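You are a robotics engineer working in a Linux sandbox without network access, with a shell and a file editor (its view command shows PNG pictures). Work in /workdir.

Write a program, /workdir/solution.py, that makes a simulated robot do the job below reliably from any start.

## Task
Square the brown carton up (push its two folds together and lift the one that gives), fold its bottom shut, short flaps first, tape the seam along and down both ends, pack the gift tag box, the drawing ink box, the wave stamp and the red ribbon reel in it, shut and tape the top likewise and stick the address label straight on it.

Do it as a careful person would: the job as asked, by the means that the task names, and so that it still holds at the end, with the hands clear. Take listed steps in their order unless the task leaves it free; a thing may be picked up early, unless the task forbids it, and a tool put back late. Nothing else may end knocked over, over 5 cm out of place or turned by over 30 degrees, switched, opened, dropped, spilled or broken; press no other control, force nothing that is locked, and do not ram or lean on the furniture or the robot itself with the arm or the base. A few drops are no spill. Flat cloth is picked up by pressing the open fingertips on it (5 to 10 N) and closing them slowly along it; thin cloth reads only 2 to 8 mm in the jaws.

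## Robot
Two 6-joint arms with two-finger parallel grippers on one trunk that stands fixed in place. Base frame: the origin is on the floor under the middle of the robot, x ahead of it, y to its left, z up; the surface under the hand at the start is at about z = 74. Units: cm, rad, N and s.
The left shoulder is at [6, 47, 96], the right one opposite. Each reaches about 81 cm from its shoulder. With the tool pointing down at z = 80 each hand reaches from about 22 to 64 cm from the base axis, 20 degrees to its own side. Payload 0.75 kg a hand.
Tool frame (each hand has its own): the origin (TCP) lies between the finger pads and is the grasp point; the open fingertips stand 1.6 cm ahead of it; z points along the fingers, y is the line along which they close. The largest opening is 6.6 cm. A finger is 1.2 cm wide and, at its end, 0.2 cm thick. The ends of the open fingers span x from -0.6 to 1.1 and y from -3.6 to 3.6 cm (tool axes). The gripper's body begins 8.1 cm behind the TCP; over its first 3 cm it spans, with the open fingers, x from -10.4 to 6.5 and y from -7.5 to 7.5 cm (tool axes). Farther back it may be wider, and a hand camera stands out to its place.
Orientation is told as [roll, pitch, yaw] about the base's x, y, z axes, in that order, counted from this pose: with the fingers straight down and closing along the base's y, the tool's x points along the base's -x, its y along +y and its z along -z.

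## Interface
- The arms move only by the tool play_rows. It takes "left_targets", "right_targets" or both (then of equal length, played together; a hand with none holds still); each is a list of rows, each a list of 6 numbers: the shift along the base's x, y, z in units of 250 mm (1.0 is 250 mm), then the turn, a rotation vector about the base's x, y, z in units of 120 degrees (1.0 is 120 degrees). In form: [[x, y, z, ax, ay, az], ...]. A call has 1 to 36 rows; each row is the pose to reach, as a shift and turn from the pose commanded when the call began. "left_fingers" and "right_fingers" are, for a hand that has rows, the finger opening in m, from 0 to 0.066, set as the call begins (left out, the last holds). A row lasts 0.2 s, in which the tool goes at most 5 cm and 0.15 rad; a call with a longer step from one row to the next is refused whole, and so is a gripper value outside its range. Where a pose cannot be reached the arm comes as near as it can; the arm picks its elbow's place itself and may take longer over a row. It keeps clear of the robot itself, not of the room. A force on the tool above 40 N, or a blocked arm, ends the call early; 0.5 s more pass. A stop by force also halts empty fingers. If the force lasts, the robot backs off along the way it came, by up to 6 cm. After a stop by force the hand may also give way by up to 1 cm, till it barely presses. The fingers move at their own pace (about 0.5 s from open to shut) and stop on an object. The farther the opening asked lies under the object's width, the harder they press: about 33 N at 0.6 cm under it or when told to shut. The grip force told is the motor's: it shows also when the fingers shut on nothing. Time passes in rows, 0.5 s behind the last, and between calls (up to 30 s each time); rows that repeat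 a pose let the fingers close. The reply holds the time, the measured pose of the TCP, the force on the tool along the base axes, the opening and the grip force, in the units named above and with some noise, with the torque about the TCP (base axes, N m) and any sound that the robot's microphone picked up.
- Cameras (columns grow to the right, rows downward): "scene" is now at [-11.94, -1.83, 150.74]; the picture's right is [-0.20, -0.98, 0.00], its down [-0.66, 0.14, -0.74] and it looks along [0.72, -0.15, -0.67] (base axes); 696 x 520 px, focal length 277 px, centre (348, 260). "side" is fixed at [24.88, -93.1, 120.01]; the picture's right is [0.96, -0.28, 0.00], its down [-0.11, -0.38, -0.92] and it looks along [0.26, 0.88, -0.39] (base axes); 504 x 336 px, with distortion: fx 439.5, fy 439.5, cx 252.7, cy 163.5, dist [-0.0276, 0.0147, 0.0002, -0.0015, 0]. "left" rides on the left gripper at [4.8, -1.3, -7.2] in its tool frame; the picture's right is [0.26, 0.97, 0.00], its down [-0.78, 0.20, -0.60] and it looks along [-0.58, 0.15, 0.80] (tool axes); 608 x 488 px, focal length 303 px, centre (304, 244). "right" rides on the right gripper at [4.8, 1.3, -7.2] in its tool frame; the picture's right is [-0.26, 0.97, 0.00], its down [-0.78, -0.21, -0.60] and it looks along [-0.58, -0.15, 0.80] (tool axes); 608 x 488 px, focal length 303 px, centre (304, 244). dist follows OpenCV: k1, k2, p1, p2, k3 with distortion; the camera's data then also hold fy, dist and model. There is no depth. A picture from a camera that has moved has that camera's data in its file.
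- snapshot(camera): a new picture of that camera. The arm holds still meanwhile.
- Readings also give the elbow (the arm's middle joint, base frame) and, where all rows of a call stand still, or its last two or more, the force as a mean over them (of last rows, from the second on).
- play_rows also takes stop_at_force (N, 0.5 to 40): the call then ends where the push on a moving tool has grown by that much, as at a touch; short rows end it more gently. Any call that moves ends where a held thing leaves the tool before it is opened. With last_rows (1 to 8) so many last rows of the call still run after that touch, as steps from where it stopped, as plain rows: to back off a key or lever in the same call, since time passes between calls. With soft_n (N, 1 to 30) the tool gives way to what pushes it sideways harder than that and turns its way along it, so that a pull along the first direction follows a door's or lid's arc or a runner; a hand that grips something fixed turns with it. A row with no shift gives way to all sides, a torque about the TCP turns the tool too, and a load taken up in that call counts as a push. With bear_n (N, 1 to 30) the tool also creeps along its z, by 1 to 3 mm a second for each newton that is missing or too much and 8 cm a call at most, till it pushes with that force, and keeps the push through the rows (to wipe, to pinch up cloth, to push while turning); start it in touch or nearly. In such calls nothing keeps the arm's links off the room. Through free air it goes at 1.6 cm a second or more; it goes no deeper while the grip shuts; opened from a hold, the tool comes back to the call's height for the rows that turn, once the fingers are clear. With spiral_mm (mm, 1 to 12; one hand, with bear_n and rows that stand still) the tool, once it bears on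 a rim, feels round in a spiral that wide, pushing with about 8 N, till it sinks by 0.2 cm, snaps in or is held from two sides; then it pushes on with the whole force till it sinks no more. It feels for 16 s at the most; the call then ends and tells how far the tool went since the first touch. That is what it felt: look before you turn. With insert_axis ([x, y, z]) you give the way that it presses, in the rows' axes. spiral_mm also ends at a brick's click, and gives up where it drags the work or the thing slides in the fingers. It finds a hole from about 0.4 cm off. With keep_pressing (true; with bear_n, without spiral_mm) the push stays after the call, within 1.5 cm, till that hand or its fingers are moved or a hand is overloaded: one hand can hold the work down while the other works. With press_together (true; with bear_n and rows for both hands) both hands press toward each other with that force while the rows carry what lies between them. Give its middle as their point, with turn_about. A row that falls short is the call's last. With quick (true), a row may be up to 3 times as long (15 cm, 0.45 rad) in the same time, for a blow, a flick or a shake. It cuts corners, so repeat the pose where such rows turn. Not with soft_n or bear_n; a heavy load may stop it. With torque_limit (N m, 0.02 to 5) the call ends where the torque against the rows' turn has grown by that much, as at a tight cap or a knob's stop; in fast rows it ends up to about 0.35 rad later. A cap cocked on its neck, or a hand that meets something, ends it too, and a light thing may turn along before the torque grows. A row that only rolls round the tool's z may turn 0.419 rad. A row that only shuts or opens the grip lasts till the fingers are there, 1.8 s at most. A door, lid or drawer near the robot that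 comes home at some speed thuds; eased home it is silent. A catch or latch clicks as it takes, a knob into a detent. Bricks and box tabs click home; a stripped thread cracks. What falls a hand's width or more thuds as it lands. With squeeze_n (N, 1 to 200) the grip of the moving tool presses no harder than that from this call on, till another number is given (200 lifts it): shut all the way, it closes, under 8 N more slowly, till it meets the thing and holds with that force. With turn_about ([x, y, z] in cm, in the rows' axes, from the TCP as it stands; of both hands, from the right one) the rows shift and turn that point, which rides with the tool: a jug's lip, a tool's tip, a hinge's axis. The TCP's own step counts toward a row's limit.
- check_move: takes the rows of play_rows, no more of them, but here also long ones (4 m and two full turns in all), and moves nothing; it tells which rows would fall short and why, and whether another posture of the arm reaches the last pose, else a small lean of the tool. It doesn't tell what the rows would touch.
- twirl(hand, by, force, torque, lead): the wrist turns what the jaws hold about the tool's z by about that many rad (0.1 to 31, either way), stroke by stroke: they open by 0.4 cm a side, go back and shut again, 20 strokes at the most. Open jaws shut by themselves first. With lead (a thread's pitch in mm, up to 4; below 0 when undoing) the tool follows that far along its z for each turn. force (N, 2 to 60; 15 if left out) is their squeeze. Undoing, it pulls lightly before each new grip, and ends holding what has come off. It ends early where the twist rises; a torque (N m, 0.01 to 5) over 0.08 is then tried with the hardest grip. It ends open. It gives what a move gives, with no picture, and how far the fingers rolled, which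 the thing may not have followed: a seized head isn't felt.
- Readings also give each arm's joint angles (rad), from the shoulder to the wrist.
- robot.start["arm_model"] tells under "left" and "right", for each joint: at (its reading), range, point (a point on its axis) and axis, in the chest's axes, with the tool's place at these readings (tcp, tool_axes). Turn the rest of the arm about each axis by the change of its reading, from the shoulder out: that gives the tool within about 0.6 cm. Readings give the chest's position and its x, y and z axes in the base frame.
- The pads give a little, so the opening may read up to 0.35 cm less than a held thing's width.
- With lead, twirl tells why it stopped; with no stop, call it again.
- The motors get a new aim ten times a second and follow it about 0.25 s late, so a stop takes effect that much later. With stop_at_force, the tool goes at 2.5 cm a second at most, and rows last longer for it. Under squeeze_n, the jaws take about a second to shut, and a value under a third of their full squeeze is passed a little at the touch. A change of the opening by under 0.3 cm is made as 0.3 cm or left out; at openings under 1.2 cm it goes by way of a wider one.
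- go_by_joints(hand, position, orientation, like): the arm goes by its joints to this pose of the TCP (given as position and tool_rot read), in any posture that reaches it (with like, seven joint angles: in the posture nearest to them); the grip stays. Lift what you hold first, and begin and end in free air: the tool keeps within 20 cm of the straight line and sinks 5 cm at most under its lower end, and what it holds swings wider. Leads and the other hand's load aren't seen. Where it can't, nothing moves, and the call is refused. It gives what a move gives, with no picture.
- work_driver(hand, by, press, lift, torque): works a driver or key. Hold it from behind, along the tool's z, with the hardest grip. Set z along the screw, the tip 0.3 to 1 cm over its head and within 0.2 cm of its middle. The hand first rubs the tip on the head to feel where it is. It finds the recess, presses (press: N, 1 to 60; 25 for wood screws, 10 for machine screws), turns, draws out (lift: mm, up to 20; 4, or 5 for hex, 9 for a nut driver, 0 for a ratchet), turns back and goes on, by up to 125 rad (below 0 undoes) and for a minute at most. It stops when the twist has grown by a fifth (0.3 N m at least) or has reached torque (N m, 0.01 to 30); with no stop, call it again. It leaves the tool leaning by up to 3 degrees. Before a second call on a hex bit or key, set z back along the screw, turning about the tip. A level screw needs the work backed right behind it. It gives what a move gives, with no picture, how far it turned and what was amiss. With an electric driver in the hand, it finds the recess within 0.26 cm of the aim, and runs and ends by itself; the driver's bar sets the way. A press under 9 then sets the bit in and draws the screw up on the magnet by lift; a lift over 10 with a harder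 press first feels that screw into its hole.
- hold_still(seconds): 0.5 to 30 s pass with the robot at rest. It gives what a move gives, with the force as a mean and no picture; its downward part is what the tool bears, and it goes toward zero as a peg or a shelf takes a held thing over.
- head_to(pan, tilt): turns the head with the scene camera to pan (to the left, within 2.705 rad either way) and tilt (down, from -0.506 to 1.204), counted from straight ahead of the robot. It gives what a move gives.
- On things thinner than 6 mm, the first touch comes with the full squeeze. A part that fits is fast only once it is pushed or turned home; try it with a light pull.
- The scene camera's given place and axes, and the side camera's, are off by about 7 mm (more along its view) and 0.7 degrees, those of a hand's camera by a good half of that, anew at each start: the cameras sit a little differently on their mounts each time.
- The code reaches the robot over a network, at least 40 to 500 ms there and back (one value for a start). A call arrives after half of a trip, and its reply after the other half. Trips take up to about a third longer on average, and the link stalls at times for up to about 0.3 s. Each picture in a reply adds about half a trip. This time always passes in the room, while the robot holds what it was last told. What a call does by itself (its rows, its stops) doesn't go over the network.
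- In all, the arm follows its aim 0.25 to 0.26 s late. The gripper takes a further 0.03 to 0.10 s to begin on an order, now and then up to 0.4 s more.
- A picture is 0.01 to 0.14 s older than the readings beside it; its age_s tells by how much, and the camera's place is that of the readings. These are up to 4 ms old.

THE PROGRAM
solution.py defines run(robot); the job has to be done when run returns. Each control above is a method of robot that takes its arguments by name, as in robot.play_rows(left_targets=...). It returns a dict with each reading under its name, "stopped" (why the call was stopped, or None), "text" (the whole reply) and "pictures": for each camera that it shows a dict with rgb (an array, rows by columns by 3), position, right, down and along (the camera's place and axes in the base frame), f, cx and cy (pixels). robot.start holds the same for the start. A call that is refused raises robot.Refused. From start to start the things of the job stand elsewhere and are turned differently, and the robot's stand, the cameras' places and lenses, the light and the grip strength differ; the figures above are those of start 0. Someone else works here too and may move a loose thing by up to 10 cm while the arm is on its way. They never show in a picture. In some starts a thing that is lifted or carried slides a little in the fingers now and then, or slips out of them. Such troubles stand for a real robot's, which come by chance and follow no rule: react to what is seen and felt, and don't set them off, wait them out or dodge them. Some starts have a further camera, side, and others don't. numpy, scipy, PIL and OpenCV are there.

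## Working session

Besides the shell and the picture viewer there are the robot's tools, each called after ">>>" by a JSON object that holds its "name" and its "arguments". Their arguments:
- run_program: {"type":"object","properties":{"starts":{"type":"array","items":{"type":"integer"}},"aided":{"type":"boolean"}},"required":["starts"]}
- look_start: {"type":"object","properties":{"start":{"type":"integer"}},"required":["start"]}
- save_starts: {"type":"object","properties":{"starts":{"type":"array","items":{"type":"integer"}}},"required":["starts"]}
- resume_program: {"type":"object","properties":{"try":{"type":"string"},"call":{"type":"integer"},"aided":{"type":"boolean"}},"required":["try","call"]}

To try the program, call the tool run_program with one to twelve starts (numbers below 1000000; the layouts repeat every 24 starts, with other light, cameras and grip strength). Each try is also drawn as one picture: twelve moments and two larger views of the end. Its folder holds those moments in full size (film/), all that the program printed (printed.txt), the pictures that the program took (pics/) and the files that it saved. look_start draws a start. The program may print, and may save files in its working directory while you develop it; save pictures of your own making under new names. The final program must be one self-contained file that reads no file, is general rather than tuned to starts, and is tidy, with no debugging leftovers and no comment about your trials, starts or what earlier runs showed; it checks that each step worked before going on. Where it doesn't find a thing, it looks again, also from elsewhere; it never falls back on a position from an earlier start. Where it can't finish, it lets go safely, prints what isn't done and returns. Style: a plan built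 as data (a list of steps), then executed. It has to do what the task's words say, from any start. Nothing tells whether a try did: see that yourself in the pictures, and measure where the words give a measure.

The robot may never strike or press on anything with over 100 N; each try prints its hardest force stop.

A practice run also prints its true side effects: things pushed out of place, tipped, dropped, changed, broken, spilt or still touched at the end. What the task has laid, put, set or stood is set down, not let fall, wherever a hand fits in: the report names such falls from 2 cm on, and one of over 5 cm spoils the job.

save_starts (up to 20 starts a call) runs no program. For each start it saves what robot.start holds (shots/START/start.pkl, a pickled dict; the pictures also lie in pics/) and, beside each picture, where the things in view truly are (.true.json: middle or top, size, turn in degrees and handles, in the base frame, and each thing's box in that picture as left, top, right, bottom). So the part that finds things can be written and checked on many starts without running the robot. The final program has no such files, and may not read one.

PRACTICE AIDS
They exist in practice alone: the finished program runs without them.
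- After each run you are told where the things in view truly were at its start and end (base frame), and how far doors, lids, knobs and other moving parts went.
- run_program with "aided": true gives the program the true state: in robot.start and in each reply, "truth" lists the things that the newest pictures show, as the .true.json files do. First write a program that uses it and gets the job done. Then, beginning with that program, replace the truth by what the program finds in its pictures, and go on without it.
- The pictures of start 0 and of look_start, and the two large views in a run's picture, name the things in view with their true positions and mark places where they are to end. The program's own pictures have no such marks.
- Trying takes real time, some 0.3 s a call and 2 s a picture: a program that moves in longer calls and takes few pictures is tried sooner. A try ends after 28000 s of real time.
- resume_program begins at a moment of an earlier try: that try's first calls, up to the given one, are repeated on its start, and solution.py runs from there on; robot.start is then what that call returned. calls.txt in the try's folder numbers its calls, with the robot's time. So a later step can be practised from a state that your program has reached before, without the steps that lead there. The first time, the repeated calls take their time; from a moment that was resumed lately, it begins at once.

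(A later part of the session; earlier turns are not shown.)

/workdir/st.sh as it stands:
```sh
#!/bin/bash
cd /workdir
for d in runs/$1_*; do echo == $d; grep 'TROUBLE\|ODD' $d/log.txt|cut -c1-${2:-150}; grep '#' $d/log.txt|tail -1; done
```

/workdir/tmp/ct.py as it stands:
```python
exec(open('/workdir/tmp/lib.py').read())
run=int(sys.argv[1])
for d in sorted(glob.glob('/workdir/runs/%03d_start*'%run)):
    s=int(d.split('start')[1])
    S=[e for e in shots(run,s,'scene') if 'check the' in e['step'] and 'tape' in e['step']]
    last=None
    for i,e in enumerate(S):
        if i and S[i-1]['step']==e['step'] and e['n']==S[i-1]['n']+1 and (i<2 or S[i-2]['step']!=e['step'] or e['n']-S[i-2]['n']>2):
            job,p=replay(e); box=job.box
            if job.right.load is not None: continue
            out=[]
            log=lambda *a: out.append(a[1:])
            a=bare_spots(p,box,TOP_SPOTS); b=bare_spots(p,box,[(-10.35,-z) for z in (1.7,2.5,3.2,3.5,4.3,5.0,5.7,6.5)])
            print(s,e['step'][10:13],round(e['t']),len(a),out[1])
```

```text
truly, parts that move: brown carton back bottom flap turns from 90 (shut) to 0 (open) degrees: 0 at the start, -1.4 to 90.4 on the way, 90 at the end; brown carton front bottom flap turns from 90 (shut) to 0 (open) degrees: 0 at the start, -0.1 to 90.4 on the way, 90 at the end; brown carton left bottom flap turns from 90 (shut) to 0 (open) degrees: 0 at the start, 0 to 148.7 on the way, 89.7 at the end; brown carton back wall turns from 90 (shut) to 0 (open) degrees: 178 at the start, 45 to 178 on the way, 91.2 at the end; brown carton left wall turns from 90 (shut) to 0 (open) degrees: 2 at the start, 2 to 135 on the way, 88.8 at the end; brown carton back top flap turns from 90 (shut) to 0 (open) degrees: 0 at the start, -57.1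 to 90.4 on the way, 90.1 at the end; brown carton front top flap turns from 90 (shut) to 0 (open) degrees: 0 at the start, -66.8 to 90.4 on the way, 90.3 at the end; brown carton left top flap turns from 90 (shut) to 0 (open) degrees: 0 at the start, 0 to 149.7 on the way, 90 at the end
Trouble in "tape the top": the flaps do not lie flat
All steps are done.
pictures 200 last step: check the label with the hands clear 1045

start 14: the program ran to its end; ended at 1894 s after 1049 calls; force stops 0; side effects: none; picture: runs/091_start14/film.png
truly, at the start (base frame, cm): gift tag box middle [42.3, -2.1, 75.5], turned 14.0 degrees; brown carton inside top [47.7, -20.8, 81.3], turned -113.0 degrees; drawing ink box middle [43.5, 6.9, 76.7], turned -70.0 degrees; wave stamp middle [52.9, -3.4, 75.3], turned -51.0 degrees; red ribbon reel middle [55.6, 9.9, 75.2], turned -4.0 degrees; address label middle [65.1, 8.4, 81.5], turned -102.0 degrees; brown carton back bottom flap middle [38.5, -32.1, 75.1], turned to 0.0 degrees (shut 90.0, open 0.0); brown carton back wall middle [46.5, -35.4, 75.1], turned to 178.0 degrees (shut 90.0, open 0.0); brown carton right bottom flap middle [37.7, -35.0, 74.4], turned to -0.0 degrees (shut 90.0, open 0.0); brown carton right wall middle [45.3, -38.2, 74.4], turned to 2.0 degrees (shut 90.0, open 0.0); brown carton front bottom flap middle [43.8, -19.2, 74.2], turned to 0.0 degrees (shut 90.0, open 0.0); brown carton back top flap middle [54.4, -38.7, 75.1], turned to 0.0 degrees (shut 90.0, open 0.0); brown carton left bottom flap middle [45.4, -16.6, 74.8], turned to 0.0 degrees (shut 90.0, open 0.0); brown carton right top flap middle [52.9, -41.4, 74.4], turned to -0.0 degrees (shut 90.0, open 0.0); brown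 carton left wall middle [53.0, -19.7, 74.8], turned to 2.0 degrees (shut 90.0, open 0.0); brown carton front top flap middle [59.8, -25.8, 74.2], turned to 0.0 degrees (shut 90.0, open 0.0)
truly, at the end (base frame, cm): brown carton middle [47.8, -9.5, 79.2], turned -34.0 degrees; gift tag box middle [38.2, -12.5, 76.2], turned -124.0 degrees; brown carton inside top [43.9, -15.5, 74.8], turned -34.0 degrees; drawing ink box middle [46.5, -12.4, 77.1], turned -35.0 degrees; wave stamp middle [47.3, -21.0, 76.1], turned 54.0 degrees; red ribbon reel middle [42.5, -17.7, 75.5], turned 121.0 degrees; address label middle [46.1, -13.7, 84.6], turned -124.0 degrees; blue tape gun middle [54.2, -57.9, 76.9], turned 13.0 degrees; brown carton back wall middle [40.4, -21.8, 79.2], turned to 92.8 degrees (shut 90.0, open 0.0); brown carton back top flap middle [42.4, -18.8, 84.4], turned to 89.2 degrees (shut 90.0, open 0.0); brown carton right top flap middle [49.5, -19.5, 83.9], turned to 89.9 degrees (shut 90.0, open 0.0); brown carton right wall middle [52.6, -21.3, 79.2], turned to 87.2 degrees (shut 90.0, open 0.0); brown carton left top flap middle [38.7, -11.9, 83.9], turned to 89.8 degrees (shut 90.0, open 0.0); brown carton left wall middle [35.6, -10.0, 79.2], turned to 87.2 degrees (shut 90.0, open 0.0); brown carton back bottom flap middle [42.4, -18.8, 74.2], turned to 90.0 degrees (shut 90.0, open 0.0)
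truly, parts that move: brown carton back bottom flap turns from 90 (shut) to 0 (open) degrees: 0 at the start, -1.4 to 90.5 on the way, 90 at the end; brown carton back wall turns from 90 (shut) to 0 (open) degrees: 178 at the start, 45 to 178 on the way, 92.8 at the end; brown carton right bottom flap turns from 90 (shut) to 0 (open) degrees: -0 at the start, -0 to 157.8 on the way, 89.7 at the end; brown carton right wall turns from 90 (shut) to 0 (open) degrees: 2 at the start, 2 to 135 on the way, 87.2 at the end; brown carton front bottom flap turns from 90 (shut) to 0 (open) degrees: 0 at the start, -0.3 to 90.6 on the way, 90 at the end; brown carton back top flap turns from 90 (shut) to 0 (open) degrees: 0 at the start, -66 to 90.4 on the way, 89.2 at the end; brown carton left bottom flap turns from 90 (shut) to 0 (open) degrees: 0 at the start, 0 to 155.5 on the way, 89.7 at the end; brown carton right top flap turns from 90 (shut) to 0 (open) degrees: -0 at the start, -1 to 154.6 on the way, 89.9 at the end
All steps are done.
pictures 208 last step: check the label with the hands clear 1049

start 15: the program ran to its end; ended at 1439 s after 1020 calls; force stops 0; side effects: none; picture: runs/091_start15/film.png
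truly, at the start (base frame, cm): brown carton middle [48.0, -14.0, 74.2], turned -90.0 degrees; gift tag box middle [38.0, 5.5, 75.5], turned -86.0 degrees; brown carton inside top [43.5, -14.0, 81.3], turned -90.0 degrees; drawing ink box middle [35.2, 16.0, 76.7], turned -173.0 degrees; wave stamp middle [45.4, 3.5, 75.3], turned -100.0 degrees; red ribbon reel middle [51.3, 18.0, 75.2], turned 17.0 degrees; address label middle [60.5, 9.0, 81.5], turned -90.0 degrees; brown carton front bottom flap middle [39.4, -14.0, 74.2], turned to 0.0 degrees (shut 90.0, open 0.0); brown carton left bottom flap middle [39.8, -11.0, 74.8], turned to 0.0 degrees (shut 90.0, open 0.0); brown carton back bottom flap middle [39.4, -28.0, 75.1], turned to 0.0 degrees (shut 90.0, open 0.0); brown carton left wall middle [48.0, -11.0, 74.8], turned to 2.0 degrees (shut 90.0, open 0.0); brown carton back wall middle [48.0, -28.0, 75.1], turned to 178.0 degrees (shut 90.0, open 0.0); brown carton right bottom flap middle [39.8, -31.0, 74.4], turned to -0.0 degrees (shut 90.0, open 0.0); brown carton left top flap middle [56.2, -11.0, 74.8], turned to 0.0 degrees (shut 90.0, open 0.0); brown carton front top flap middle [56.6, -14.0, 74.2], turned to 0.0 degrees (shut 90.0, open 0.0); brown carton back top flap middle [56.6, -28.0, 75.1], turned to 0.0 degrees (shut 90.0, open 0.0)
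truly, at the end (base frame, cm): brown carton middle [47.2, -9.7, 79.2], turned -34.0 degrees; gift tag box middle [36.6, -12.8, 76.2], turned 57.0 degrees; brown carton inside top [43.2, -15.7, 74.8], turned -34.0 degrees; drawing ink box middle [44.9, -13.0, 77.1], turned 146.0 degrees; wave stamp middle [46.1, -21.2, 76.1], turned 50.0 degrees; red ribbon reel middle [41.4, -17.8, 75.7], turned 135.0 degrees; address label middle [44.9, -13.7, 84.6], turned -124.0 degrees; blue tape gun middle [51.6, -49.3, 76.9], turned 10.0 degrees; brown carton back top flap middle [41.5, -18.9, 84.4], turned to 88.8 degrees (shut 90.0, open 0.0); brown carton back wall middle [39.5, -21.9, 79.2], turned to 91.6 degrees (shut 90.0, open 0.0); brown carton right top flap middle [48.8, -19.6, 83.9], turned to 89.6 degrees (shut 90.0, open 0.0); brown carton right wall middle [51.8, -21.5, 79.2], turned to 88.4 degrees (shut 90.0, open 0.0); brown carton left top flap middle [37.9, -12.1, 83.9], turned to 89.6 degrees (shut 90.0, open 0.0); brown carton back bottom flap middle [41.5, -18.9, 74.2], turned to 90.0 degrees (shut 90.0, open 0.0); brown carton left wall middle [34.9, -10.2, 79.2], turned to 88.4 degrees (shut 90.0, open 0.0); brown carton front top flap middle [45.2, -12.7, 84.3], turned to 89.4 degrees (shut 90.0, open 0.0)
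truly, parts that move: brown carton front bottom flap turns from 90 (shut) to 0 (open) degrees: 0 at the start, -0.4 to 90.4 on the way, 90 at the end; brown carton left bottom flap turns from 90 (shut) to 0 (open) degrees: 0 at the start, 0 to 149 on the way, 89.7 at the end; brown carton back bottom flap turns from 90 (shut) to 0 (open) degrees: 0 at the start, -1.4 to 90.4 on the way, 90 at the end; brown carton left wall turns from 90 (shut) to 0 (open) degrees: 2 at the start, 2 to 135 on the way, 88.4 at the end; brown carton back wall turns from 90 (shut) to 0 (open) degrees: 178 at the start, 45 to 178 on the way, 91.6 at the end; brown carton right bottom flap turns from 90 (shut) to 0 (open) degrees: -0 at the start, -0 to 154.1 on the way, 89.7 at the end; brown carton left top flap turns from 90 (shut) to 0 (open) degrees: 0 at the start, 0 to 149.7 on the way, 89.6 at the end; brown carton front top flap turns from 90 (shut) to 0 (open) degrees: 0 at the start, -64 to 90.3 on the way, 89.4 at the end
All steps are done.
pictures 199 last step: check the label with the hands clear 1020

start 17: the program ran to its end; ended at 1932 s after 1242 calls; force stops 0; side effects: none; picture: runs/091_start17/film.png
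truly, at the start (base frame, cm): gift tag box middle [40.4, 1.4, 75.5], turned -178.0 degrees; brown carton inside top [47.2, -12.2, 81.3], turned -87.0 degrees; drawing ink box middle [38.9, 9.8, 76.7], turned -134.0 degrees; wave stamp middle [52.9, 5.8, 75.3], turned -27.0 degrees; red ribbon reel middle [52.4, 24.0, 75.2], turned 52.0 degrees; address label middle [65.5, 14.0, 81.5], turned -90.0 degrees; brown carton back bottom flap middle [43.9, -26.4, 75.1], turned to 0.0 degrees (shut 90.0, open 0.0); brown carton front bottom flap middle [43.1, -12.4, 74.2], turned to 0.0 degrees (shut 90.0, open 0.0); brown carton right bottom flap middle [44.4, -29.4, 74.4], turned to -0.0 degrees (shut 90.0, open 0.0); brown carton left bottom flap middle [43.3, -9.4, 74.8], turned to 0.0 degrees (shut 90.0, open 0.0); brown carton back wall middle [52.5, -25.9, 75.1], turned to 178.0 degrees (shut 90.0, open 0.0); brown carton right wall middle [52.7, -28.9, 74.4], turned to 2.0 degrees (shut 90.0, open 0.0); brown carton left wall middle [51.5, -8.9, 74.8], turned to 2.0 degrees (shut 90.0, open 0.0); brown carton back top flap middle [61.1, -25.4, 75.1], turned to 0.0 degrees (shut 90.0, open 0.0); brown carton front top flap middle [60.3, -11.4, 74.2], turned to 0.0 degrees (shut 90.0, open 0.0); brown carton left top flap middle [59.7, -8.4, 74.8], turned to 0.0 degrees (shut 90.0, open 0.0)
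truly, at the end (base frame, cm): brown carton middle [48.4, -8.5, 79.2], turned -33.0 degrees; gift tag box middle [38.4, -11.0, 76.5], turned 59.0 degrees; brown carton inside top [44.4, -14.7, 75.0], turned -33.0 degrees; drawing ink box middle [46.0, -11.6, 77.1], turned -106.0 degrees; wave stamp middle [49.1, -17.4, 76.3], turned 89.0 degrees; red ribbon reel middle [43.2, -16.1, 75.9], turned -177.0 degrees; address label middle [46.1, -12.9, 84.8], turned -122.0 degrees; blue tape gun middle [56.1, -44.4, 76.9], turned 21.0 degrees; brown carton back wall middle [41.1, -20.9, 79.7], turned to 92.3 degrees (shut 90.0, open 0.0); brown carton back top flap middle [43.1, -17.7, 84.7], turned to 89.0 degrees (shut 90.0, open 0.0); brown carton left top flap middle [39.3, -10.9, 84.2], turned to 89.6 degrees (shut 90.0, open 0.0); brown carton left wall middle [36.2, -9.2, 79.5], turned to 87.7 degrees (shut 90.0, open 0.0); brown carton right wall middle [53.3, -20.2, 79.5], turned to 87.7 degrees (shut 90.0, open 0.0)
truly, parts that move: brown carton back bottom flap turns from 90 (shut) to 0 (open) degrees: 0 at the start, -1.4 to 90.3 on the way, 88.2 at the end; brown carton front bottom flap turns from 90 (shut) to 0 (open) degrees: 0 at the start, 0 to 90.4 on the way, 88.2 at the end; brown carton right bottom flap turns from 90 (shut) to 0 (open) degrees: -0 at the start, -0 to 153.9 on the way, 89.6 at the end; brown carton left bottom flap turns from 90 (shut) to 0 (open) degrees: 0 at the start, 0 to 153.3 on the way, 89.6 at the end; brown carton back wall turns from 90 (shut) to 0 (open) degrees: 178 at the start, 45 to 178 on the way, 92.3 at the end; brown carton right wall turns from 90 (shut) to 0 (open) degrees: 2 at the start, 2 to 135 on the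 way, 87.7 at the end; brown carton left wall turns from 90 (shut) to 0 (open) degrees: 2 at the start, 2 to 135 on the way, 87.7 at the end; brown carton back top flap turns from 90 (shut) to 0 (open) degrees: 0 at the start, -82.3 to 90.4 on the way, 89 at the end
Trouble in "slide the carton away from the label feeder": the carton does not come into place
Trouble in "slide the carton away from the label feeder": the carton does not come into place
Trouble in "slide the carton away from the label feeder": the carton does not come into place
All steps are done.
pictures 213 last step: check the label with the hands clear 1242

start 18: the program ran to its end; ended at 1434 s after 1081 calls; force stops 0; side effects: none; picture: runs/091_start18/film.png
truly, at the start (base frame, cm): brown carton middle [48.0, -14.0, 74.2], turned -90.0 degrees; gift tag box middle [38.8, 1.8, 75.5], turned 51.0 degrees; brown carton inside top [43.5, -14.0, 81.3], turned -90.0 degrees; drawing ink box middle [34.3, 15.7, 76.7], turned 127.0 degrees; wave stamp middle [48.0, 4.0, 75.3], turned -95.0 degrees; red ribbon reel middle [45.3, 16.0, 75.2], turned 54.0 degrees; address label middle [60.5, 9.0, 81.5], turned -90.0 degrees; brown carton left bottom flap middle [39.8, -11.0, 74.8], turned to 0.0 degrees (shut 90.0, open 0.0); brown carton front bottom flap middle [39.4, -14.0, 74.2], turned to 0.0 degrees (shut 90.0, open 0.0); label feeder middle [63.1, 9.0, 77.7], turned -90.0 degrees; brown carton back bottom flap middle [39.4, -28.0, 75.1], turned to 0.0 degrees (shut 90.0, open 0.0); brown carton left wall middle [48.0, -11.0, 74.8], turned to 2.0 degrees (shut 90.0, open 0.0); brown carton right bottom flap middle [39.8, -31.0, 74.4], turned to -0.0 degrees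 (shut 90.0, open 0.0); brown carton back wall middle [48.0, -28.0, 75.1], turned to 178.0 degrees (shut 90.0, open 0.0); brown carton right wall middle [48.0, -31.0, 74.4], turned to 2.0 degrees (shut 90.0, open 0.0); brown carton left top flap middle [56.2, -11.0, 74.8], turned to 0.0 degrees (shut 90.0, open 0.0)
truly, at the end (base frame, cm): brown carton middle [37.6, -14.5, 86.1], turned -32.0 degrees; gift tag box middle [36.8, -89.6, 75.5], turned -55.0 degrees; brown carton inside top [41.4, -8.4, 90.6], turned -32.0 degrees; drawing ink box middle [36.6, -77.5, 76.7], turned 45.0 degrees; wave stamp middle [48.8, -88.2, 75.3], turned 101.0 degrees; red ribbon reel middle [48.4, -76.6, 75.2], turned -44.0 degrees; address label middle [60.5, 9.0, 81.5], turned -90.0 degrees; brown carton left wall middle [32.9, -3.1, 86.1], turned to 87.9 degrees (shut 90.0, open 0.0); brown carton left bottom flap middle [35.9, -5.1, 90.8], turned to 90.0 degrees (shut 90.0, open 0.0); blue tape gun middle [53.8, -48.7, 76.9], turned 3.0 degrees; brown carton back bottom flap middle [43.7, -5.6, 91.2], turned to 90.3 degrees (shut 90.0, open 0.0); brown carton back wall middle [45.6, -2.5, 86.1], turned to 92.1 degrees (shut 90.0, open 0.0); brown carton left top flap middle [33.0, -3.1, 77.9], turned to 0.3 degrees (shut 90.0, open 0.0); brown carton front bottom flap middle [39.5, -11.5, 91.2], turned to 90.3 degrees (shut 90.0, open 0.0); brown carton back top flap middle [45.6, -2.4, 77.5], turned to -0.8 degrees (shut 90.0, open 0.0); brown carton right bottom flap middle [47.3, -11.9, 90.8], turned to 90.0 degrees (shut 90.0, open 0.0)
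truly, parts that move: brown carton left bottom flap turns from 90 (shut) to 0 (open) degrees: 0 at the start, 0 to 150.2 on the way, 90 at the end; brown carton front bottom flap turns from 90 (shut) to 0 (open) degrees: 0 at the start, 0 to 90.4 on the way, 90.3 at the end; brown carton back bottom flap turns from 90 (shut) to 0 (open) degrees: 0 at the start, -1.4 to 90.4 on the way, 90.3 at the end; brown carton left wall turns from 90 (shut) to 0 (open) degrees: 2 at the start, 2 to 135 on the way, 87.9 at the end; brown carton right bottom flap turns from 90 (shut) to 0 (open) degrees: -0 at the start, -0 to 154.4 on the way, 90 at the end; brown carton back wall turns from 90 (shut) to 0 (open) degrees: 178 at the start, 45 to 178 on the way, 92.1 at the end; brown carton right wall turns from 90 (shut) to 0 (open) degrees: 2 at the start, 2 to 135 on the way, 87.9 at the end; brown carton left top flap turns from 90 (shut) to 0 (open) degrees: 0 at the start, 0 to 0.5 on the way, 0.3 at the end
Trouble in "check the bottom tape": the left arm cannot follow its path at [ 47. -10.  95.]
Trouble in "check the bottom tape": the left arm cannot follow its path at [47. -9. 95.]
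Trouble in "check the bottom tape": the left arm cannot follow its path at [47. -9. 95.]
Trouble in "check the bottom tape": the tape does not stick
Not done: check the bottom tape; turn the carton over; spread its long flaps; pack the gift tag box; pack the 
pictures 278 last step: check the bottom tape 1081

start 19: the program ran to its end; ended at 1534 s after 1148 calls; force stops 0; side effects: none; picture: runs/091_start19/film.png
truly, at the start (base frame, cm): brown carton middle [48.1, -10.2, 74.2], turned -90.0 degrees; gift tag box middle [40.4, 6.3, 75.5], turned -38.0 degrees; brown carton inside top [43.7, -10.2, 81.3], turned -90.0 degrees; drawing ink box middle [42.8, 21.5, 76.7], turned 21.0 degrees; wave stamp middle [56.0, 10.3, 75.3], turned 41.0 degrees; red ribbon reel middle [55.8, 19.6, 75.2], turned -54.0 degrees; address label middle [66.8, 16.0, 81.5], turned -77.0 degrees; brown carton left bottom flap middle [39.9, -7.2, 74.8], turned to 0.0 degrees (shut 90.0, open 0.0); brown carton front bottom flap middle [39.5, -10.2, 74.2], turned to 0.0 degrees (shut 90.0, open 0.0); brown carton back bottom flap middle [39.5, -24.2, 75.1], turned to 0.0 degrees (shut 90.0, open 0.0); brown carton left wall middle [48.1, -7.2, 74.8], turned to 2.0 degrees (shut 90.0, open 0.0); brown carton right bottom flap middle [39.9, -27.2, 74.4], turned to -0.0 degrees (shut 90.0, open 0.0); brown carton back wall middle [48.2, -24.2, 75.1], turned to 178.0 degrees (shut 90.0, open 0.0); brown carton right wall middle [48.2, -27.2, 74.4], turned to 2.0 degrees (shut 90.0, open 0.0); brown carton left top flap middle [56.3, -7.1, 74.8], turned to 0.0 degrees (shut 90.0, open 0.0); brown carton front top flap middle [56.7, -10.1, 74.2], turned to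 0.0 degrees (shut 90.0, open 0.0)
truly, at the end (base frame, cm): brown carton middle [47.5, -9.9, 79.2], turned -34.0 degrees; gift tag box middle [37.9, -12.7, 76.2], turned 54.0 degrees; brown carton inside top [43.5, -15.9, 74.8], turned -34.0 degrees; drawing ink box middle [46.0, -11.9, 77.1], turned 56.0 degrees; wave stamp middle [47.5, -20.8, 76.1], turned 52.0 degrees; red ribbon reel middle [42.3, -17.5, 75.5], turned 53.0 degrees; address label middle [45.7, -13.6, 84.5], turned -124.0 degrees; blue tape gun middle [58.8, -45.5, 76.9], turned 17.0 degrees; brown carton back top flap middle [41.8, -19.1, 84.3], turned to 89.9 degrees (shut 90.0, open 0.0); brown carton back wall middle [39.8, -22.1, 79.2], turned to 92.1 degrees (shut 90.0, open 0.0); brown carton right top flap middle [49.1, -19.8, 83.9], turned to 90.0 degrees (shut 90.0, open 0.0); brown carton right wall middle [52.1, -21.7, 79.2], turned to 87.9 degrees (shut 90.0, open 0.0); brown carton back bottom flap middle [41.8, -19.1, 74.2], turned to 90.0 degrees (shut 90.0, open 0.0); brown carton left top flap middle [38.3, -12.2, 83.9], turned to 90.0 degrees (shut 90.0, open 0.0); brown carton left wall middle [35.2, -10.3, 79.2], turned to 87.9 degrees (shut 90.0, open 0.0)
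truly, parts that move: brown carton left bottom flap turns from 90 (shut) to 0 (open) degrees: 0 at the start, 0 to 147.9 on the way, 89.7 at the end; brown carton front bottom flap turns from 90 (shut) to 0 (open) degrees: 0 at the start, -0.8 to 90.3 on the way, 90 at the end; brown carton back bottom flap turns from 90 (shut) to 0 (open) degrees: 0 at the start, -1.4 to 90.4 on the way, 90 at the end; brown carton left wall turns from 90 (shut) to 0 (open) degrees: 2 at the start, 2 to 135 on the way, 87.9 at the end; brown carton right bottom flap turns from 90 (shut) to 0 (open) degrees: -0 at the start, -0 to 151.9 on the way, 89.7 at the end; brown carton back wall turns from 90 (shut) to 0 (open) degrees: 178 at the start, 45 to 178 on the way, 92.1 at the end; brown carton right wall turns from 90 (shut) to 0 (open) degrees: 2 at the start, 2 to 135 on the way, 87.9 at the end; brown carton left top flap turns from 90 (shut) to 0 (open) degrees: 0 at the start, -0.5 to 150.5 on the way, 90 at the end
Trouble in "fold the near long bottom flap": the flaps do not give
Trouble in "tape the bottom": the flaps do not lie flat
Trouble in "pack the gift tag box": stopped in row 7 (right hand): the held thing left the tool; the commanded
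All steps are done.
pictures 213 last step: check the label with the hands clear 1148

start 20: the program ran to its end; ended at 1726 s after 1076 calls; force stops 0; side effects: none; picture: runs/091_start20/film.png
truly, at the start (base frame, cm): gift tag box middle [36.9, 6.4, 75.5], turned 142.0 degrees; brown carton inside top [43.5, -14.0, 81.3], turned -90.0 degrees; drawing ink box middle [35.1, 18.0, 76.7], turned 12.0 degrees; wave stamp middle [48.2, 10.2, 75.3], turned -4.0 degrees; red ribbon reel middle [52.6, 19.2, 75.2], turned -22.0 degrees; address label middle [60.5, 9.0, 81.5], turned -90.0 degrees; brown carton left bottom flap middle [39.8, -11.0, 74.8], turned to 0.0 degrees (shut 90.0, open 0.0); brown carton front bottom flap middle [39.4, -14.0, 74.2], turned to 0.0 degrees (shut 90.0, open 0.0); brown carton back bottom flap middle [39.4, -28.0, 75.1], turned to 0.0 degrees (shut 90.0, open 0.0); brown carton left wall middle [48.0, -11.0, 74.8], turned to 2.0 degrees (shut 90.0, open 0.0); brown carton right bottom flap middle [39.8, -31.0, 74.4], turned to -0.0 degrees (shut 90.0, open 0.0); brown carton back wall middle [48.0, -28.0, 75.1], turned to 178.0 degrees (shut 90.0, open 0.0); brown carton left top flap middle [56.2, -11.0, 74.8], turned to 0.0 degrees (shut 90.0, open 0.0); brown carton front top flap middle [56.6, -14.0, 74.2], turned to 0.0 degrees (shut 90.0, open 0.0); brown carton back top flap middle [56.6, -28.0, 75.1], turned to 0.0 degrees (shut 90.0, open 0.0)
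truly, at the end (base frame, cm): brown carton middle [46.8, -9.5, 79.2], turned -33.0 degrees; gift tag box middle [36.8, -13.0, 76.2], turned -123.0 degrees; brown carton inside top [42.8, -15.5, 74.8], turned -33.0 degrees; drawing ink box middle [45.2, -12.3, 77.1], turned -33.0 degrees; wave stamp middle [46.5, -21.2, 76.1], turned 53.0 degrees; red ribbon reel middle [41.0, -18.5, 75.5], turned 87.0 degrees; address label middle [44.6, -13.6, 84.5], turned -122.0 degrees; blue tape gun middle [51.3, -49.4, 76.9], turned 11.0 degrees; brown carton back wall middle [39.3, -21.8, 79.2], turned to 91.9 degrees (shut 90.0, open 0.0); brown carton back top flap middle [41.2, -18.8, 84.3], turned to 89.8 degrees (shut 90.0, open 0.0); brown carton right top flap middle [48.5, -19.3, 83.9], turned to 90.0 degrees (shut 90.0, open 0.0); brown carton right wall middle [51.5, -21.2, 79.2], turned to 88.1 degrees (shut 90.0, open 0.0); brown carton left top flap middle [37.5, -11.9, 83.9], turned to 90.0 degrees (shut 90.0, open 0.0); brown carton left wall middle [34.5, -10.1, 79.2], turned to 88.1 degrees (shut 90.0, open 0.0)
truly, parts that move: brown carton left bottom flap turns from 90 (shut) to 0 (open) degrees: 0 at the start, 0 to 155.8 on the way, 89.7 at the end; brown carton front bottom flap turns from 90 (shut) to 0 (open) degrees: 0 at the start, 0 to 90.4 on the way, 90 at the end; brown carton back bottom flap turns from 90 (shut) to 0 (open) degrees: 0 at the start, -1.4 to 90.4 on the way, 90 at the end; brown carton left wall turns from 90 (shut) to 0 (open) degrees: 2 at the start, 2 to 135 on the way, 88.1 at the end; brown carton right bottom flap turns from 90 (shut) to 0 (open) degrees: -0 at the start, -0 to 156.3 on the way, 89.7 at the end; brown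 carton back wall turns from 90 (shut) to 0 (open) degrees: 178 at the start, 45 to 178 on the way, 91.9 at the end; brown carton left top flap turns from 90 (shut) to 0 (open) degrees: 0 at the start, 0 to 149.9 on the way, 90 at the end; brown carton front top flap turns from 90 (shut) to 0 (open) degrees: 0 at the start, -68.1 to 90.4 on the way, 90.3 at the end
Trouble in "tape the top": stopped in row 1 (right hand): the held thing left the tool; the commanded pose is 
Trouble in "put the tape gun back": stopped in row 36 (right hand): the held thing left the tool; the commande
All steps are done.
pictures 207 last step: check the label with the hands clear 1076

start 21: the program ran to its end; ended at 2161 s after 1609 calls; force stops 0; side effects: none; picture: runs/091_start21/film.png
truly, at the start (base frame, cm): brown carton middle [49.3, -13.0, 74.2], turned -101.0 degrees; gift tag box middle [43.5, 6.8, 75.5], turned -126.0 degrees; brown carton inside top [44.9, -12.2, 81.3], turned -101.0 degrees; drawing ink box middle [39.6, 22.3, 76.7], turned 111.0 degrees; wave stamp middle [56.7, 4.8, 75.3], turned 0.0 degrees; red ribbon reel middle [57.0, 13.8, 75.2], turned -105.0 degrees; address label middle [69.1, 14.1, 81.5], turned -86.0 degrees; brown carton back bottom flap middle [38.1, -25.1, 75.1], turned to 0.0 degrees (shut 90.0, open 0.0); brown carton front bottom flap middle [40.8, -11.4, 74.2], turned to 0.0 degrees (shut 90.0, open 0.0); brown carton left bottom flap middle [41.8, -8.5, 74.8], turned to 0.0 degrees (shut 90.0, open 0.0); brown carton back wall middle [46.6, -26.8, 75.1], turned to 178.0 degrees (shut 90.0, open 0.0); brown carton left wall middle [49.8, -10.1, 74.8], turned to 2.0 degrees (shut 90.0, open 0.0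); brown carton back top flap middle [55.1, -28.4, 75.1], turned to 0.0 degrees (shut 90.0, open 0.0); brown carton front top flap middle [57.7, -14.7, 74.2], turned to 0.0 degrees (shut 90.0, open 0.0); brown carton left top flap middle [57.9, -11.7, 74.8], turned to 0.0 degrees (shut 90.0, open 0.0); label feeder middle [71.7, 14.3, 77.7], turned -86.0 degrees
truly, at the end (base frame, cm): brown carton middle [48.4, -9.7, 79.2], turned -33.0 degrees; gift tag box middle [38.6, -12.4, 76.2], turned 55.0 degrees; brown carton inside top [44.5, -15.8, 74.8], turned -33.0 degrees; drawing ink box middle [46.8, -12.4, 77.1], turned 144.0 degrees; wave stamp middle [48.2, -21.2, 76.1], turned 54.0 degrees; red ribbon reel middle [42.8, -18.0, 75.5], turned 49.0 degrees; address label middle [46.2, -14.0, 84.6], turned -122.0 degrees; blue tape gun middle [56.9, -45.2, 76.9], turned 24.0 degrees; brown carton back wall middle [40.9, -22.0, 79.2], turned to 91.7 degrees (shut 90.0, open 0.0); brown carton back top flap middle [42.9, -19.0, 84.3], turned to 89.7 degrees (shut 90.0, open 0.0); brown carton right top flap middle [50.2, -19.6, 83.9], turned to 90.0 degrees (shut 90.0, open 0.0); brown carton right wall middle [53.2, -21.4, 79.2], turned to 88.3 degrees (shut 90.0, open 0.0); brown carton left top flap middle [39.1, -12.2, 83.9], turned to 90.0 degrees (shut 90.0, open 0.0); brown carton back bottom flap middle [42.9, -19.0, 74.2], turned to 90.0 degrees (shut 90.0, open 0.0); brown carton left wall middle [36.1, -10.4, 79.2], turned to 88.3 degrees (shut 90.0, open 0.0)
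truly, parts that move: brown carton back bottom flap turns from 90 (shut) to 0 (open) degrees: 0 at the start, -1.4 to 90.4 on the way, 90 at the end; brown carton front bottom flap turns from 90 (shut) to 0 (open) degrees: 0 at the start, -0.5 to 90.4 on the way, 90 at the end; brown carton left bottom flap turns from 90 (shut) to 0 (open) degrees: 0 at the start, 0 to 152.4 on the way, 89.7 at the end; brown carton back wall turns from 90 (shut) to 0 (open) degrees: 178 at the start, 45 to 178 on the way, 91.7 at the end; brown carton left wall turns from 90 (shut) to 0 (open) degrees: 2 at the start, 2 to 135 on the way, 88.3 at the end; brown carton back top flap turns from 90 (shut) to 0 (open) degrees: 0 at the start, -64.5 to 90.4 on the way, 89.7 at the end; brown carton front top flap turns from 90 (shut) to 0 (open) degrees: 0 at the start, -63.8 to 90.4 on the way, 90.3 at the end; brown carton left top flap turns from 90 (shut) to 0 (open) degrees: 0 at the start, 0 to 150.1 on the way, 90 at the end
Trouble in "check the bottom tape": stopped in row 5 (right hand): the held thing left the tool; the commanded
Trouble in "check the bottom tape": stopped in row 2 (right hand): the held thing left the tool; the commanded
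Trouble in "tape the top": nothing is felt under the fingers
All steps are done.
pictures 366 last step: check the label with the hands clear 1609

start 22: the program ran to its end; ended at 114 s after 111 calls; force stops 0; side effects: none; picture: runs/091_start22/film.png
truly, at the start (base frame, cm): brown carton middle [45.8, -15.4, 74.2], turned -58.0 degrees; gift tag box middle [44.1, 6.7, 75.5], turned -88.0 degrees; brown carton inside top [42.0, -17.7, 81.3], turned -58.0 degrees; drawing ink box middle [34.7, 8.4, 76.7], turned -77.0 degrees; wave stamp middle [65.3, -12.0, 75.3], turned 44.0 degrees; red ribbon reel middle [39.2, 16.8, 75.2], turned 168.0 degrees; address label middle [61.2, 11.7, 81.5], turned -116.0 degrees; brown carton left bottom flap middle [37.2, -17.1, 74.8], turned to 0.0 degrees (shut 90.0, open 0.0); brown carton front bottom flap middle [38.5, -19.9, 74.2], turned to 0.0 degrees (shut 90.0, open 0.0); brown carton back bottom flap middle [45.8, -31.8, 75.1], turned to 0.0 degrees (shut 90.0, open 0.0); brown carton left wall middle [44.2, -12.8, 74.8], turned to 2.0 degrees (shut 90.0, open 0.0); brown carton back wall middle [53.1, -27.3, 75.1], turned to 178.0 degrees (shut 90.0, open 0.0); brown carton right bottom flap middle [47.7, -34.2, 74.4], turned to -0.0 degrees (shut 90.0, open 0.0); brown carton right wall middle [54.7, -29.9, 74.4], turned to 2.0 degrees (shut 90.0, open 0.0); brown carton left top flap middle [51.3, -8.5, 74.8], turned to 0.0 degrees (shut 90.0, open 0.0); brown carton front top flap middle [53.2, -10.9, 74.2], turned to 0.0 degrees (shut 90.0, open 0.0)
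truly, at the end (base frame, cm): brown carton middle [45.8, -15.4, 74.2], turned -58.0 degrees; gift tag box middle [44.1, 6.7, 75.5], turned -88.0 degrees; brown carton inside top [42.0, -17.7, 81.3], turned -58.0 degrees; drawing ink box middle [34.7, 8.4, 76.7], turned -77.0 degrees; wave stamp middle [65.3, -12.0, 75.3], turned 44.0 degrees; red ribbon reel middle [39.2, 16.8, 75.2], turned 168.0 degrees; address label middle [61.2, 11.7, 81.5], turned -116.0 degrees; blue tape gun middle [53.2, -53.1, 76.9], turned -10.0 degrees; brown carton right bottom flap middle [47.7, -34.2, 74.4], turned to -0.0 degrees (shut 90.0, open 0.0); brown carton back bottom flap middle [45.8, -31.8, 75.1], turned to 0.0 degrees (shut 90.0, open 0.0); brown carton right wall middle [54.7, -29.9, 74.4], turned to 2.0 degrees (shut 90.0, open 0.0); brown carton back wall middle [53.1, -27.3, 75.1], turned to 178.0 degrees (shut 90.0, open 0.0); brown carton front bottom flap middle [38.5, -19.9, 74.2], turned to 0.0 degrees (shut 90.0, open 0.0)
truly, parts that move: brown carton left bottom flap turns from 90 (shut) to 0 (open) degrees: 0 at the start, 0 to 0 on the way, 0 at the end; brown carton front bottom flap turns from 90 (shut) to 0 (open) degrees: 0 at the start, 0 to 0 on the way, 0 at the end; brown carton back bottom flap turns from 90 (shut) to 0 (open) degrees: 0 at the start, 0 to 0 on the way, 0 at the end; brown carton left wall turns from 90 (shut) to 0 (open) degrees: 2 at the start, 2 to 2 on the way, 2 at the end; brown carton back wall turns from 90 (shut) to 0 (open) degrees: 178 at the start, 178 to 178 on the way, 178 at the end; brown carton right bottom flap turns from 90 (shut) to 0 (open) degrees: -0 at the start, -0 to -0 on the way, -0 at the end; brown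 carton right wall turns from 90 (shut) to 0 (open) degrees: 2 at the start, 2 to 2 on the way, 2 at the end; brown carton left top flap turns from 90 (shut) to 0 (open) degrees: 0 at the start, 0 to 0 on the way, 0 at the end
Trouble in "find the things and calibrate the arms": not all things are to be seen
Trouble in "find the things and calibrate the arms": not all things are to be seen
Trouble in "find the things and calibrate the arms": not all things are to be seen
Trouble in "find the things and calibrate the arms": not all things are to be seen
Not done: find the things and calibrate the arms; move the tape gun aside; move the near goods aside; lay the 
pictures 44 last step: find the things and calibrate the arms 111

start 23: the program ran to its end; ended at 1452 s after 1061 calls; force stops 0; side effects: none; picture: runs/091_start23/film.png
truly, at the start (base frame, cm): gift tag box middle [40.8, 2.7, 75.5], turned 89.0 degrees; brown carton inside top [48.5, -14.0, 81.3], turned -90.0 degrees; drawing ink box middle [50.7, 15.3, 76.7], turned 165.0 degrees; wave stamp middle [55.1, 1.5, 75.3], turned -175.0 degrees; red ribbon reel middle [53.6, 8.3, 75.2], turned 169.0 degrees; address label middle [65.5, 9.0, 81.5], turned -90.0 degrees; brown carton left bottom flap middle [44.8, -11.0, 74.8], turned to 0.0 degrees (shut 90.0, open 0.0); brown carton front bottom flap middle [44.4, -14.0, 74.2], turned to 0.0 degrees (shut 90.0, open 0.0); brown carton back bottom flap middle [44.4, -28.0, 75.1], turned to 0.0 degrees (shut 90.0, open 0.0); brown carton right bottom flap middle [44.8, -31.0, 74.4], turned to -0.0 degrees (shut 90.0, open 0.0); brown carton left wall middle [53.0, -11.0, 74.8], turned to 2.0 degrees (shut 90.0, open 0.0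); brown carton back wall middle [53.0, -28.0, 75.1], turned to 178.0 degrees (shut 90.0, open 0.0); brown carton right wall middle [53.0, -31.0, 74.4], turned to 2.0 degrees (shut 90.0, open 0.0); brown carton left top flap middle [61.2, -11.0, 74.8], turned to 0.0 degrees (shut 90.0, open 0.0); brown carton front top flap middle [61.6, -14.0, 74.2], turned to 0.0 degrees (shut 90.0, open 0.0); brown carton back top flap middle [61.6, -28.0, 75.1], turned to 0.0 degrees (shut 90.0, open 0.0)
truly, at the end (base frame, cm): brown carton middle [49.2, -9.0, 79.2], turned -35.0 degrees; gift tag box middle [38.4, -11.8, 76.6], turned -123.0 degrees; brown carton inside top [44.9, -15.0, 75.1], turned -35.0 degrees; drawing ink box middle [46.2, -13.0, 77.1], turned 143.0 degrees; wave stamp middle [49.1, -17.8, 76.3], turned 57.0 degrees; red ribbon reel middle [43.1, -16.5, 76.0], turned -46.0 degrees; address label middle [46.5, -13.3, 84.8], turned -125.0 degrees; blue tape gun middle [56.5, -49.4, 76.9], turned 10.0 degrees; brown carton back wall middle [41.2, -20.9, 79.8], turned to 91.7 degrees (shut 90.0, open 0.0); brown carton back top flap middle [43.4, -17.8, 84.8], turned to 89.7 degrees (shut 90.0, open 0.0); brown carton right top flap middle [50.7, -18.7, 84.2], turned to 89.7 degrees (shut 90.0, open 0.0); brown carton left top flap middle [40.0, -10.9, 84.2], turned to 89.7 degrees (shut 90.0, open 0.0); brown carton left wall middle [36.9, -9.1, 79.5], turned to 88.3 degrees (shut 90.0, open 0.0); brown carton right wall middle [53.5, -20.8, 79.5], turned to 88.3 degrees (shut 90.0, open 0.0)
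truly, parts that move: brown carton left bottom flap turns from 90 (shut) to 0 (open) degrees: 0 at the start, 0 to 151.4 on the way, 89.6 at the end; brown carton front bottom flap turns from 90 (shut) to 0 (open) degrees: 0 at the start, 0 to 90.4 on the way, 87.7 at the end; brown carton back bottom flap turns from 90 (shut) to 0 (open) degrees: 0 at the start, -1.4 to 90.4 on the way, 87.6 at the end; brown carton right bottom flap turns from 90 (shut) to 0 (open) degrees: -0 at the start, -0 to 155 on the way, 89.6 at the end; brown carton left wall turns from 90 (shut) to 0 (open) degrees: 2 at the start, 2 to 135 on the way, 88.3 at the end; brown carton back wall turns from 90 (shut) to 0 (open) degrees: 178 at the start, 45 to 178 on the way, 91.7 at the end; brown carton right wall turns from 90 (shut) to 0 (open) degrees: 2 at the start, 2 to 135 on the way, 88.3 at the end; brown carton left top flap turns from 90 (shut) to 0 (open) degrees: 0 at the start, 0 to 150 on the way, 89.7 at the end
Trouble in "slide the carton away from the label feeder": the carton does not come into place
All steps are done.
pictures 202 last step: check the label with the hands clear 1061
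```

```bash
cd /workdir; ./st.sh 091 | cut -c1-260; python3 tmp/ct.py 91; cat tf.sh tl.sh
```

```text
== runs/091_start11
77 TROUBLE in move the tape gun aside : stopped in row 1 (right hand): the held thing left the tool; the commanded pose is now the measured one ['park
315 TROUBLE in move the other goods aside : stopped in row 2 (left hand): the held thing left the tool; the commanded pose is now the measured one ['m
1122 TROUBLE in pack the gift tag box : stopped in row 4 (right hand): the held thing left the tool; the commanded pose is now the measured one ['pack
1996 #1071 check the label with the hands clear
== runs/091_start13
1137 TROUBLE in tape the top : the flaps do not lie flat ['tape_seam:2083', 'hold_flaps:2010']
1390 #1040 check the label with the hands clear
== runs/091_start14
1880 #1044 check the label with the hands clear
== runs/091_start15
1427 #1015 check the label with the hands clear
== runs/091_start17
1632 TROUBLE in slide the carton away from the label feeder : the carton does not come into place ['drag_box:2323']
1711 TROUBLE in slide the carton away from the label feeder : the carton does not come into place ['drag_box:2323']
1800 TROUBLE in slide the carton away from the label feeder : the carton does not come into place ['drag_box:2323']
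1919 #1237 check the label with the hands clear
== runs/091_start18
1137 TROUBLE in check the bottom tape : the left arm cannot follow its path at [47. -10. 95.] ['check_tape:2114', 'tape_seam:2089', 'hold_at:2021']
1228 TROUBLE in check the bottom tape : the left arm cannot follow its path at [47. -9. 95.] ['check_tape:2114', 'tape_seam:2089', 'hold_at:2021']
1333 TROUBLE in check the bottom tape : the left arm cannot follow its path at [47. -9. 95.] ['check_tape:2114', 'tape_seam:2089', 'hold_at:2021']
1406 TROUBLE in check the bottom tape : the tape does not stick ['check_tape:2114', 'tape_seam:2084', 'start_tape:2041']
722 #518 lay the tape gun aside
== runs/091_start19
570 TROUBLE in fold the near long bottom flap : the flaps do not give ['fold_long_flap:1913', 'fold_in:1847', 'keep_up:1829']
659 TROUBLE in tape the bottom : the flaps do not lie flat ['tape_seam:2083', 'hold_flaps:2010']
900 TROUBLE in pack the gift tag box : stopped in row 7 (right hand): the held thing left the tool; the commanded pose is now the measured one ['pack:
1523 #1143 check the label with the hands clear
== runs/091_start20
1375 TROUBLE in tape the top : stopped in row 1 (right hand): the held thing left the tool; the commanded pose is now the measured one ['tape_seam:208
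1552 TROUBLE in put the tape gun back : stopped in row 36 (right hand): the held thing left the tool; the commanded pose is now the measured one ['ret
1713 #1071 check the label with the hands clear
== runs/091_start21
756 TROUBLE in check the bottom tape : stopped in row 5 (right hand): the held thing left the tool; the commanded pose is now the measured one ['check
947 TROUBLE in check the bottom tape : stopped in row 2 (right hand): the held thing left the tool; the commanded pose is now the measured one ['check
1744 TROUBLE in tape the top : nothing is felt under the fingers ['tape_seam:2083', 'hold_flaps:2009', 'press:425']
2150 #1604 check the label with the hands clear
== runs/091_start22
27 TROUBLE in find the things and calibrate the arms : not all things are to be seen ['calibrate:1027', 'survey:996']
55 TROUBLE in find the things and calibrate the arms : not all things are to be seen ['calibrate:1027', 'survey:996']
83 TROUBLE in find the things and calibrate the arms : not all things are to be seen ['calibrate:1027', 'survey:996']
111 TROUBLE in find the things and calibrate the arms : not all things are to be seen ['calibrate:1027', 'survey:996']
== runs/091_start23
1335 TROUBLE in slide the carton away from the label feeder : the carton does not come into place ['drag_box:2323']
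1441 #1056 check the label with the hands clear
== runs/091_start9
567 TROUBLE in fold the far long bottom flap : the flap is not in the fingers ['fold_long_flap:1912', 'bring_box:1795', 'swing:1778']
1262 TROUBLE in tape the top : stopped in row 4 (right hand): the held thing left the tool; the commanded pose is now the measured one ['tape_seam:207
1590 #1048 check the label with the hands clear
11 bot 1000 0 (-48, -46, -44, -43, -44, -44, -35, -11)
11 top 1840 0 (-42, -39, -37, -36, -30, -24, -24, -21)
13 bot 662 0 (-46, -47, -48, -47, -45, -44, -35, -10)
13 top 1276 0 (-32, -32, -29, -26, -22, -19, -17, -16)
14 bot 954 0 (-1, -1, -2, -3, -23, -57, -50, -13)
14 top 1718 0 (-61, -64, -58, -56, -57, -60, -63, -60)
15 bot 713 0 (-38, -38, -35, -35, -32, -33, -30, -12)
15 top 1307 0 (-24, -21, -20, -21, -16, -13, -13, -13)
17 bot 860 0 (-49, -48, -47, -46, -47, -47, -37, -11)
17 top 1555 0 (-58, -58, -58, -58, -57, -56, -57, -59)
18 bot 729 0 (0, 0, 1, 1, 1, 0, 2, 2)
18 bot 887 0 (1, 2, 0, -2, 0, 0, 0, 0)
18 bot 1042 0 (-1, 0, -2, -1, -2, 0, 2, 1)
19 bot 796 0 (-61, -59, -60, -61, -61, -59, -40, -9)
19 top 1400 0 (-62, -63, -63, -63, -61, -59, -58, -57)
20 bot 859 0 (-43, -44, -42, -42, -39, -39, -37, -10)
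20 top 1587 0 (-42, -39, -36, -35, -30, -22, -22, -20)
21 bot 739 0 (1, 0, 0, 0, 0, 0, -1, -1)
21 bot 766 0 (1, 0, 0, 0, 0, -1, -1, 0)
21 bot 930 0 (1, 1, 0, 0, -1, 0, 0, 0)
21 bot 958 0 (0, 1, 0, 0, 0, 0, 0, 0)
21 bot 1111 0 (0, 0, 1, 0, -1, 0, 0, 1)
21 bot 1270 0 (-49, -46, -45, -45, -47, -47, -37, -10)
21 top 1888 0 (0, 0, 0, 0, -11, -38, -50, -47)
21 top 2033 0 (-49, -52, -50, -50, -49, -43, -44, -44)
23 bot 684 0 (-50, -47, -46, -47, -49, -50, -44, -22)
23 top 1266 0 (-60, -58, -56, -55, -55, -54, -52, -50)
9 bot 764 0 (-35, -31, -31, -31, -31, -31, -27, -12)
9 top 1462 0 (-25, -24, -22, -22, -19, -17, -15, -16)
#!/bin/bash
# tf.sh run start t0 t1
/workdir/tl.sh $1 $2 $3 $4 200 | grep -v 'box \[\|flaps\|TRUE c' | sed 's/ w2\.[0-9]//; s/\] b -\?[0-9]* TRUE/]/; s/ b -\?[0-9]* yaw -\?[0-9]*//; s/\] -\?[0-9.]* -\?[0-9.]*$/]/; s/ est / /; s/lean/l/'
#!/bin/bash
# tl.sh run start t0 t1 : compact taping log
awk -v a=$3 -v b=$4 '$1>=a && $1<=b' /workdir/runs/$1_start$2/log.txt | grep -v ' part ' | awk '/ stage /{s=$3" "$4" "$5" w"$7" h"$8; next} /gun est/{sub(/gun est/,s" est"); s=""} {print}' | sed 's/ bank/ b/g; s/\. / /g; s/\.\]/]/g; s/ez \[[^]]*\]//' | cut -c1-${5:-150}
```

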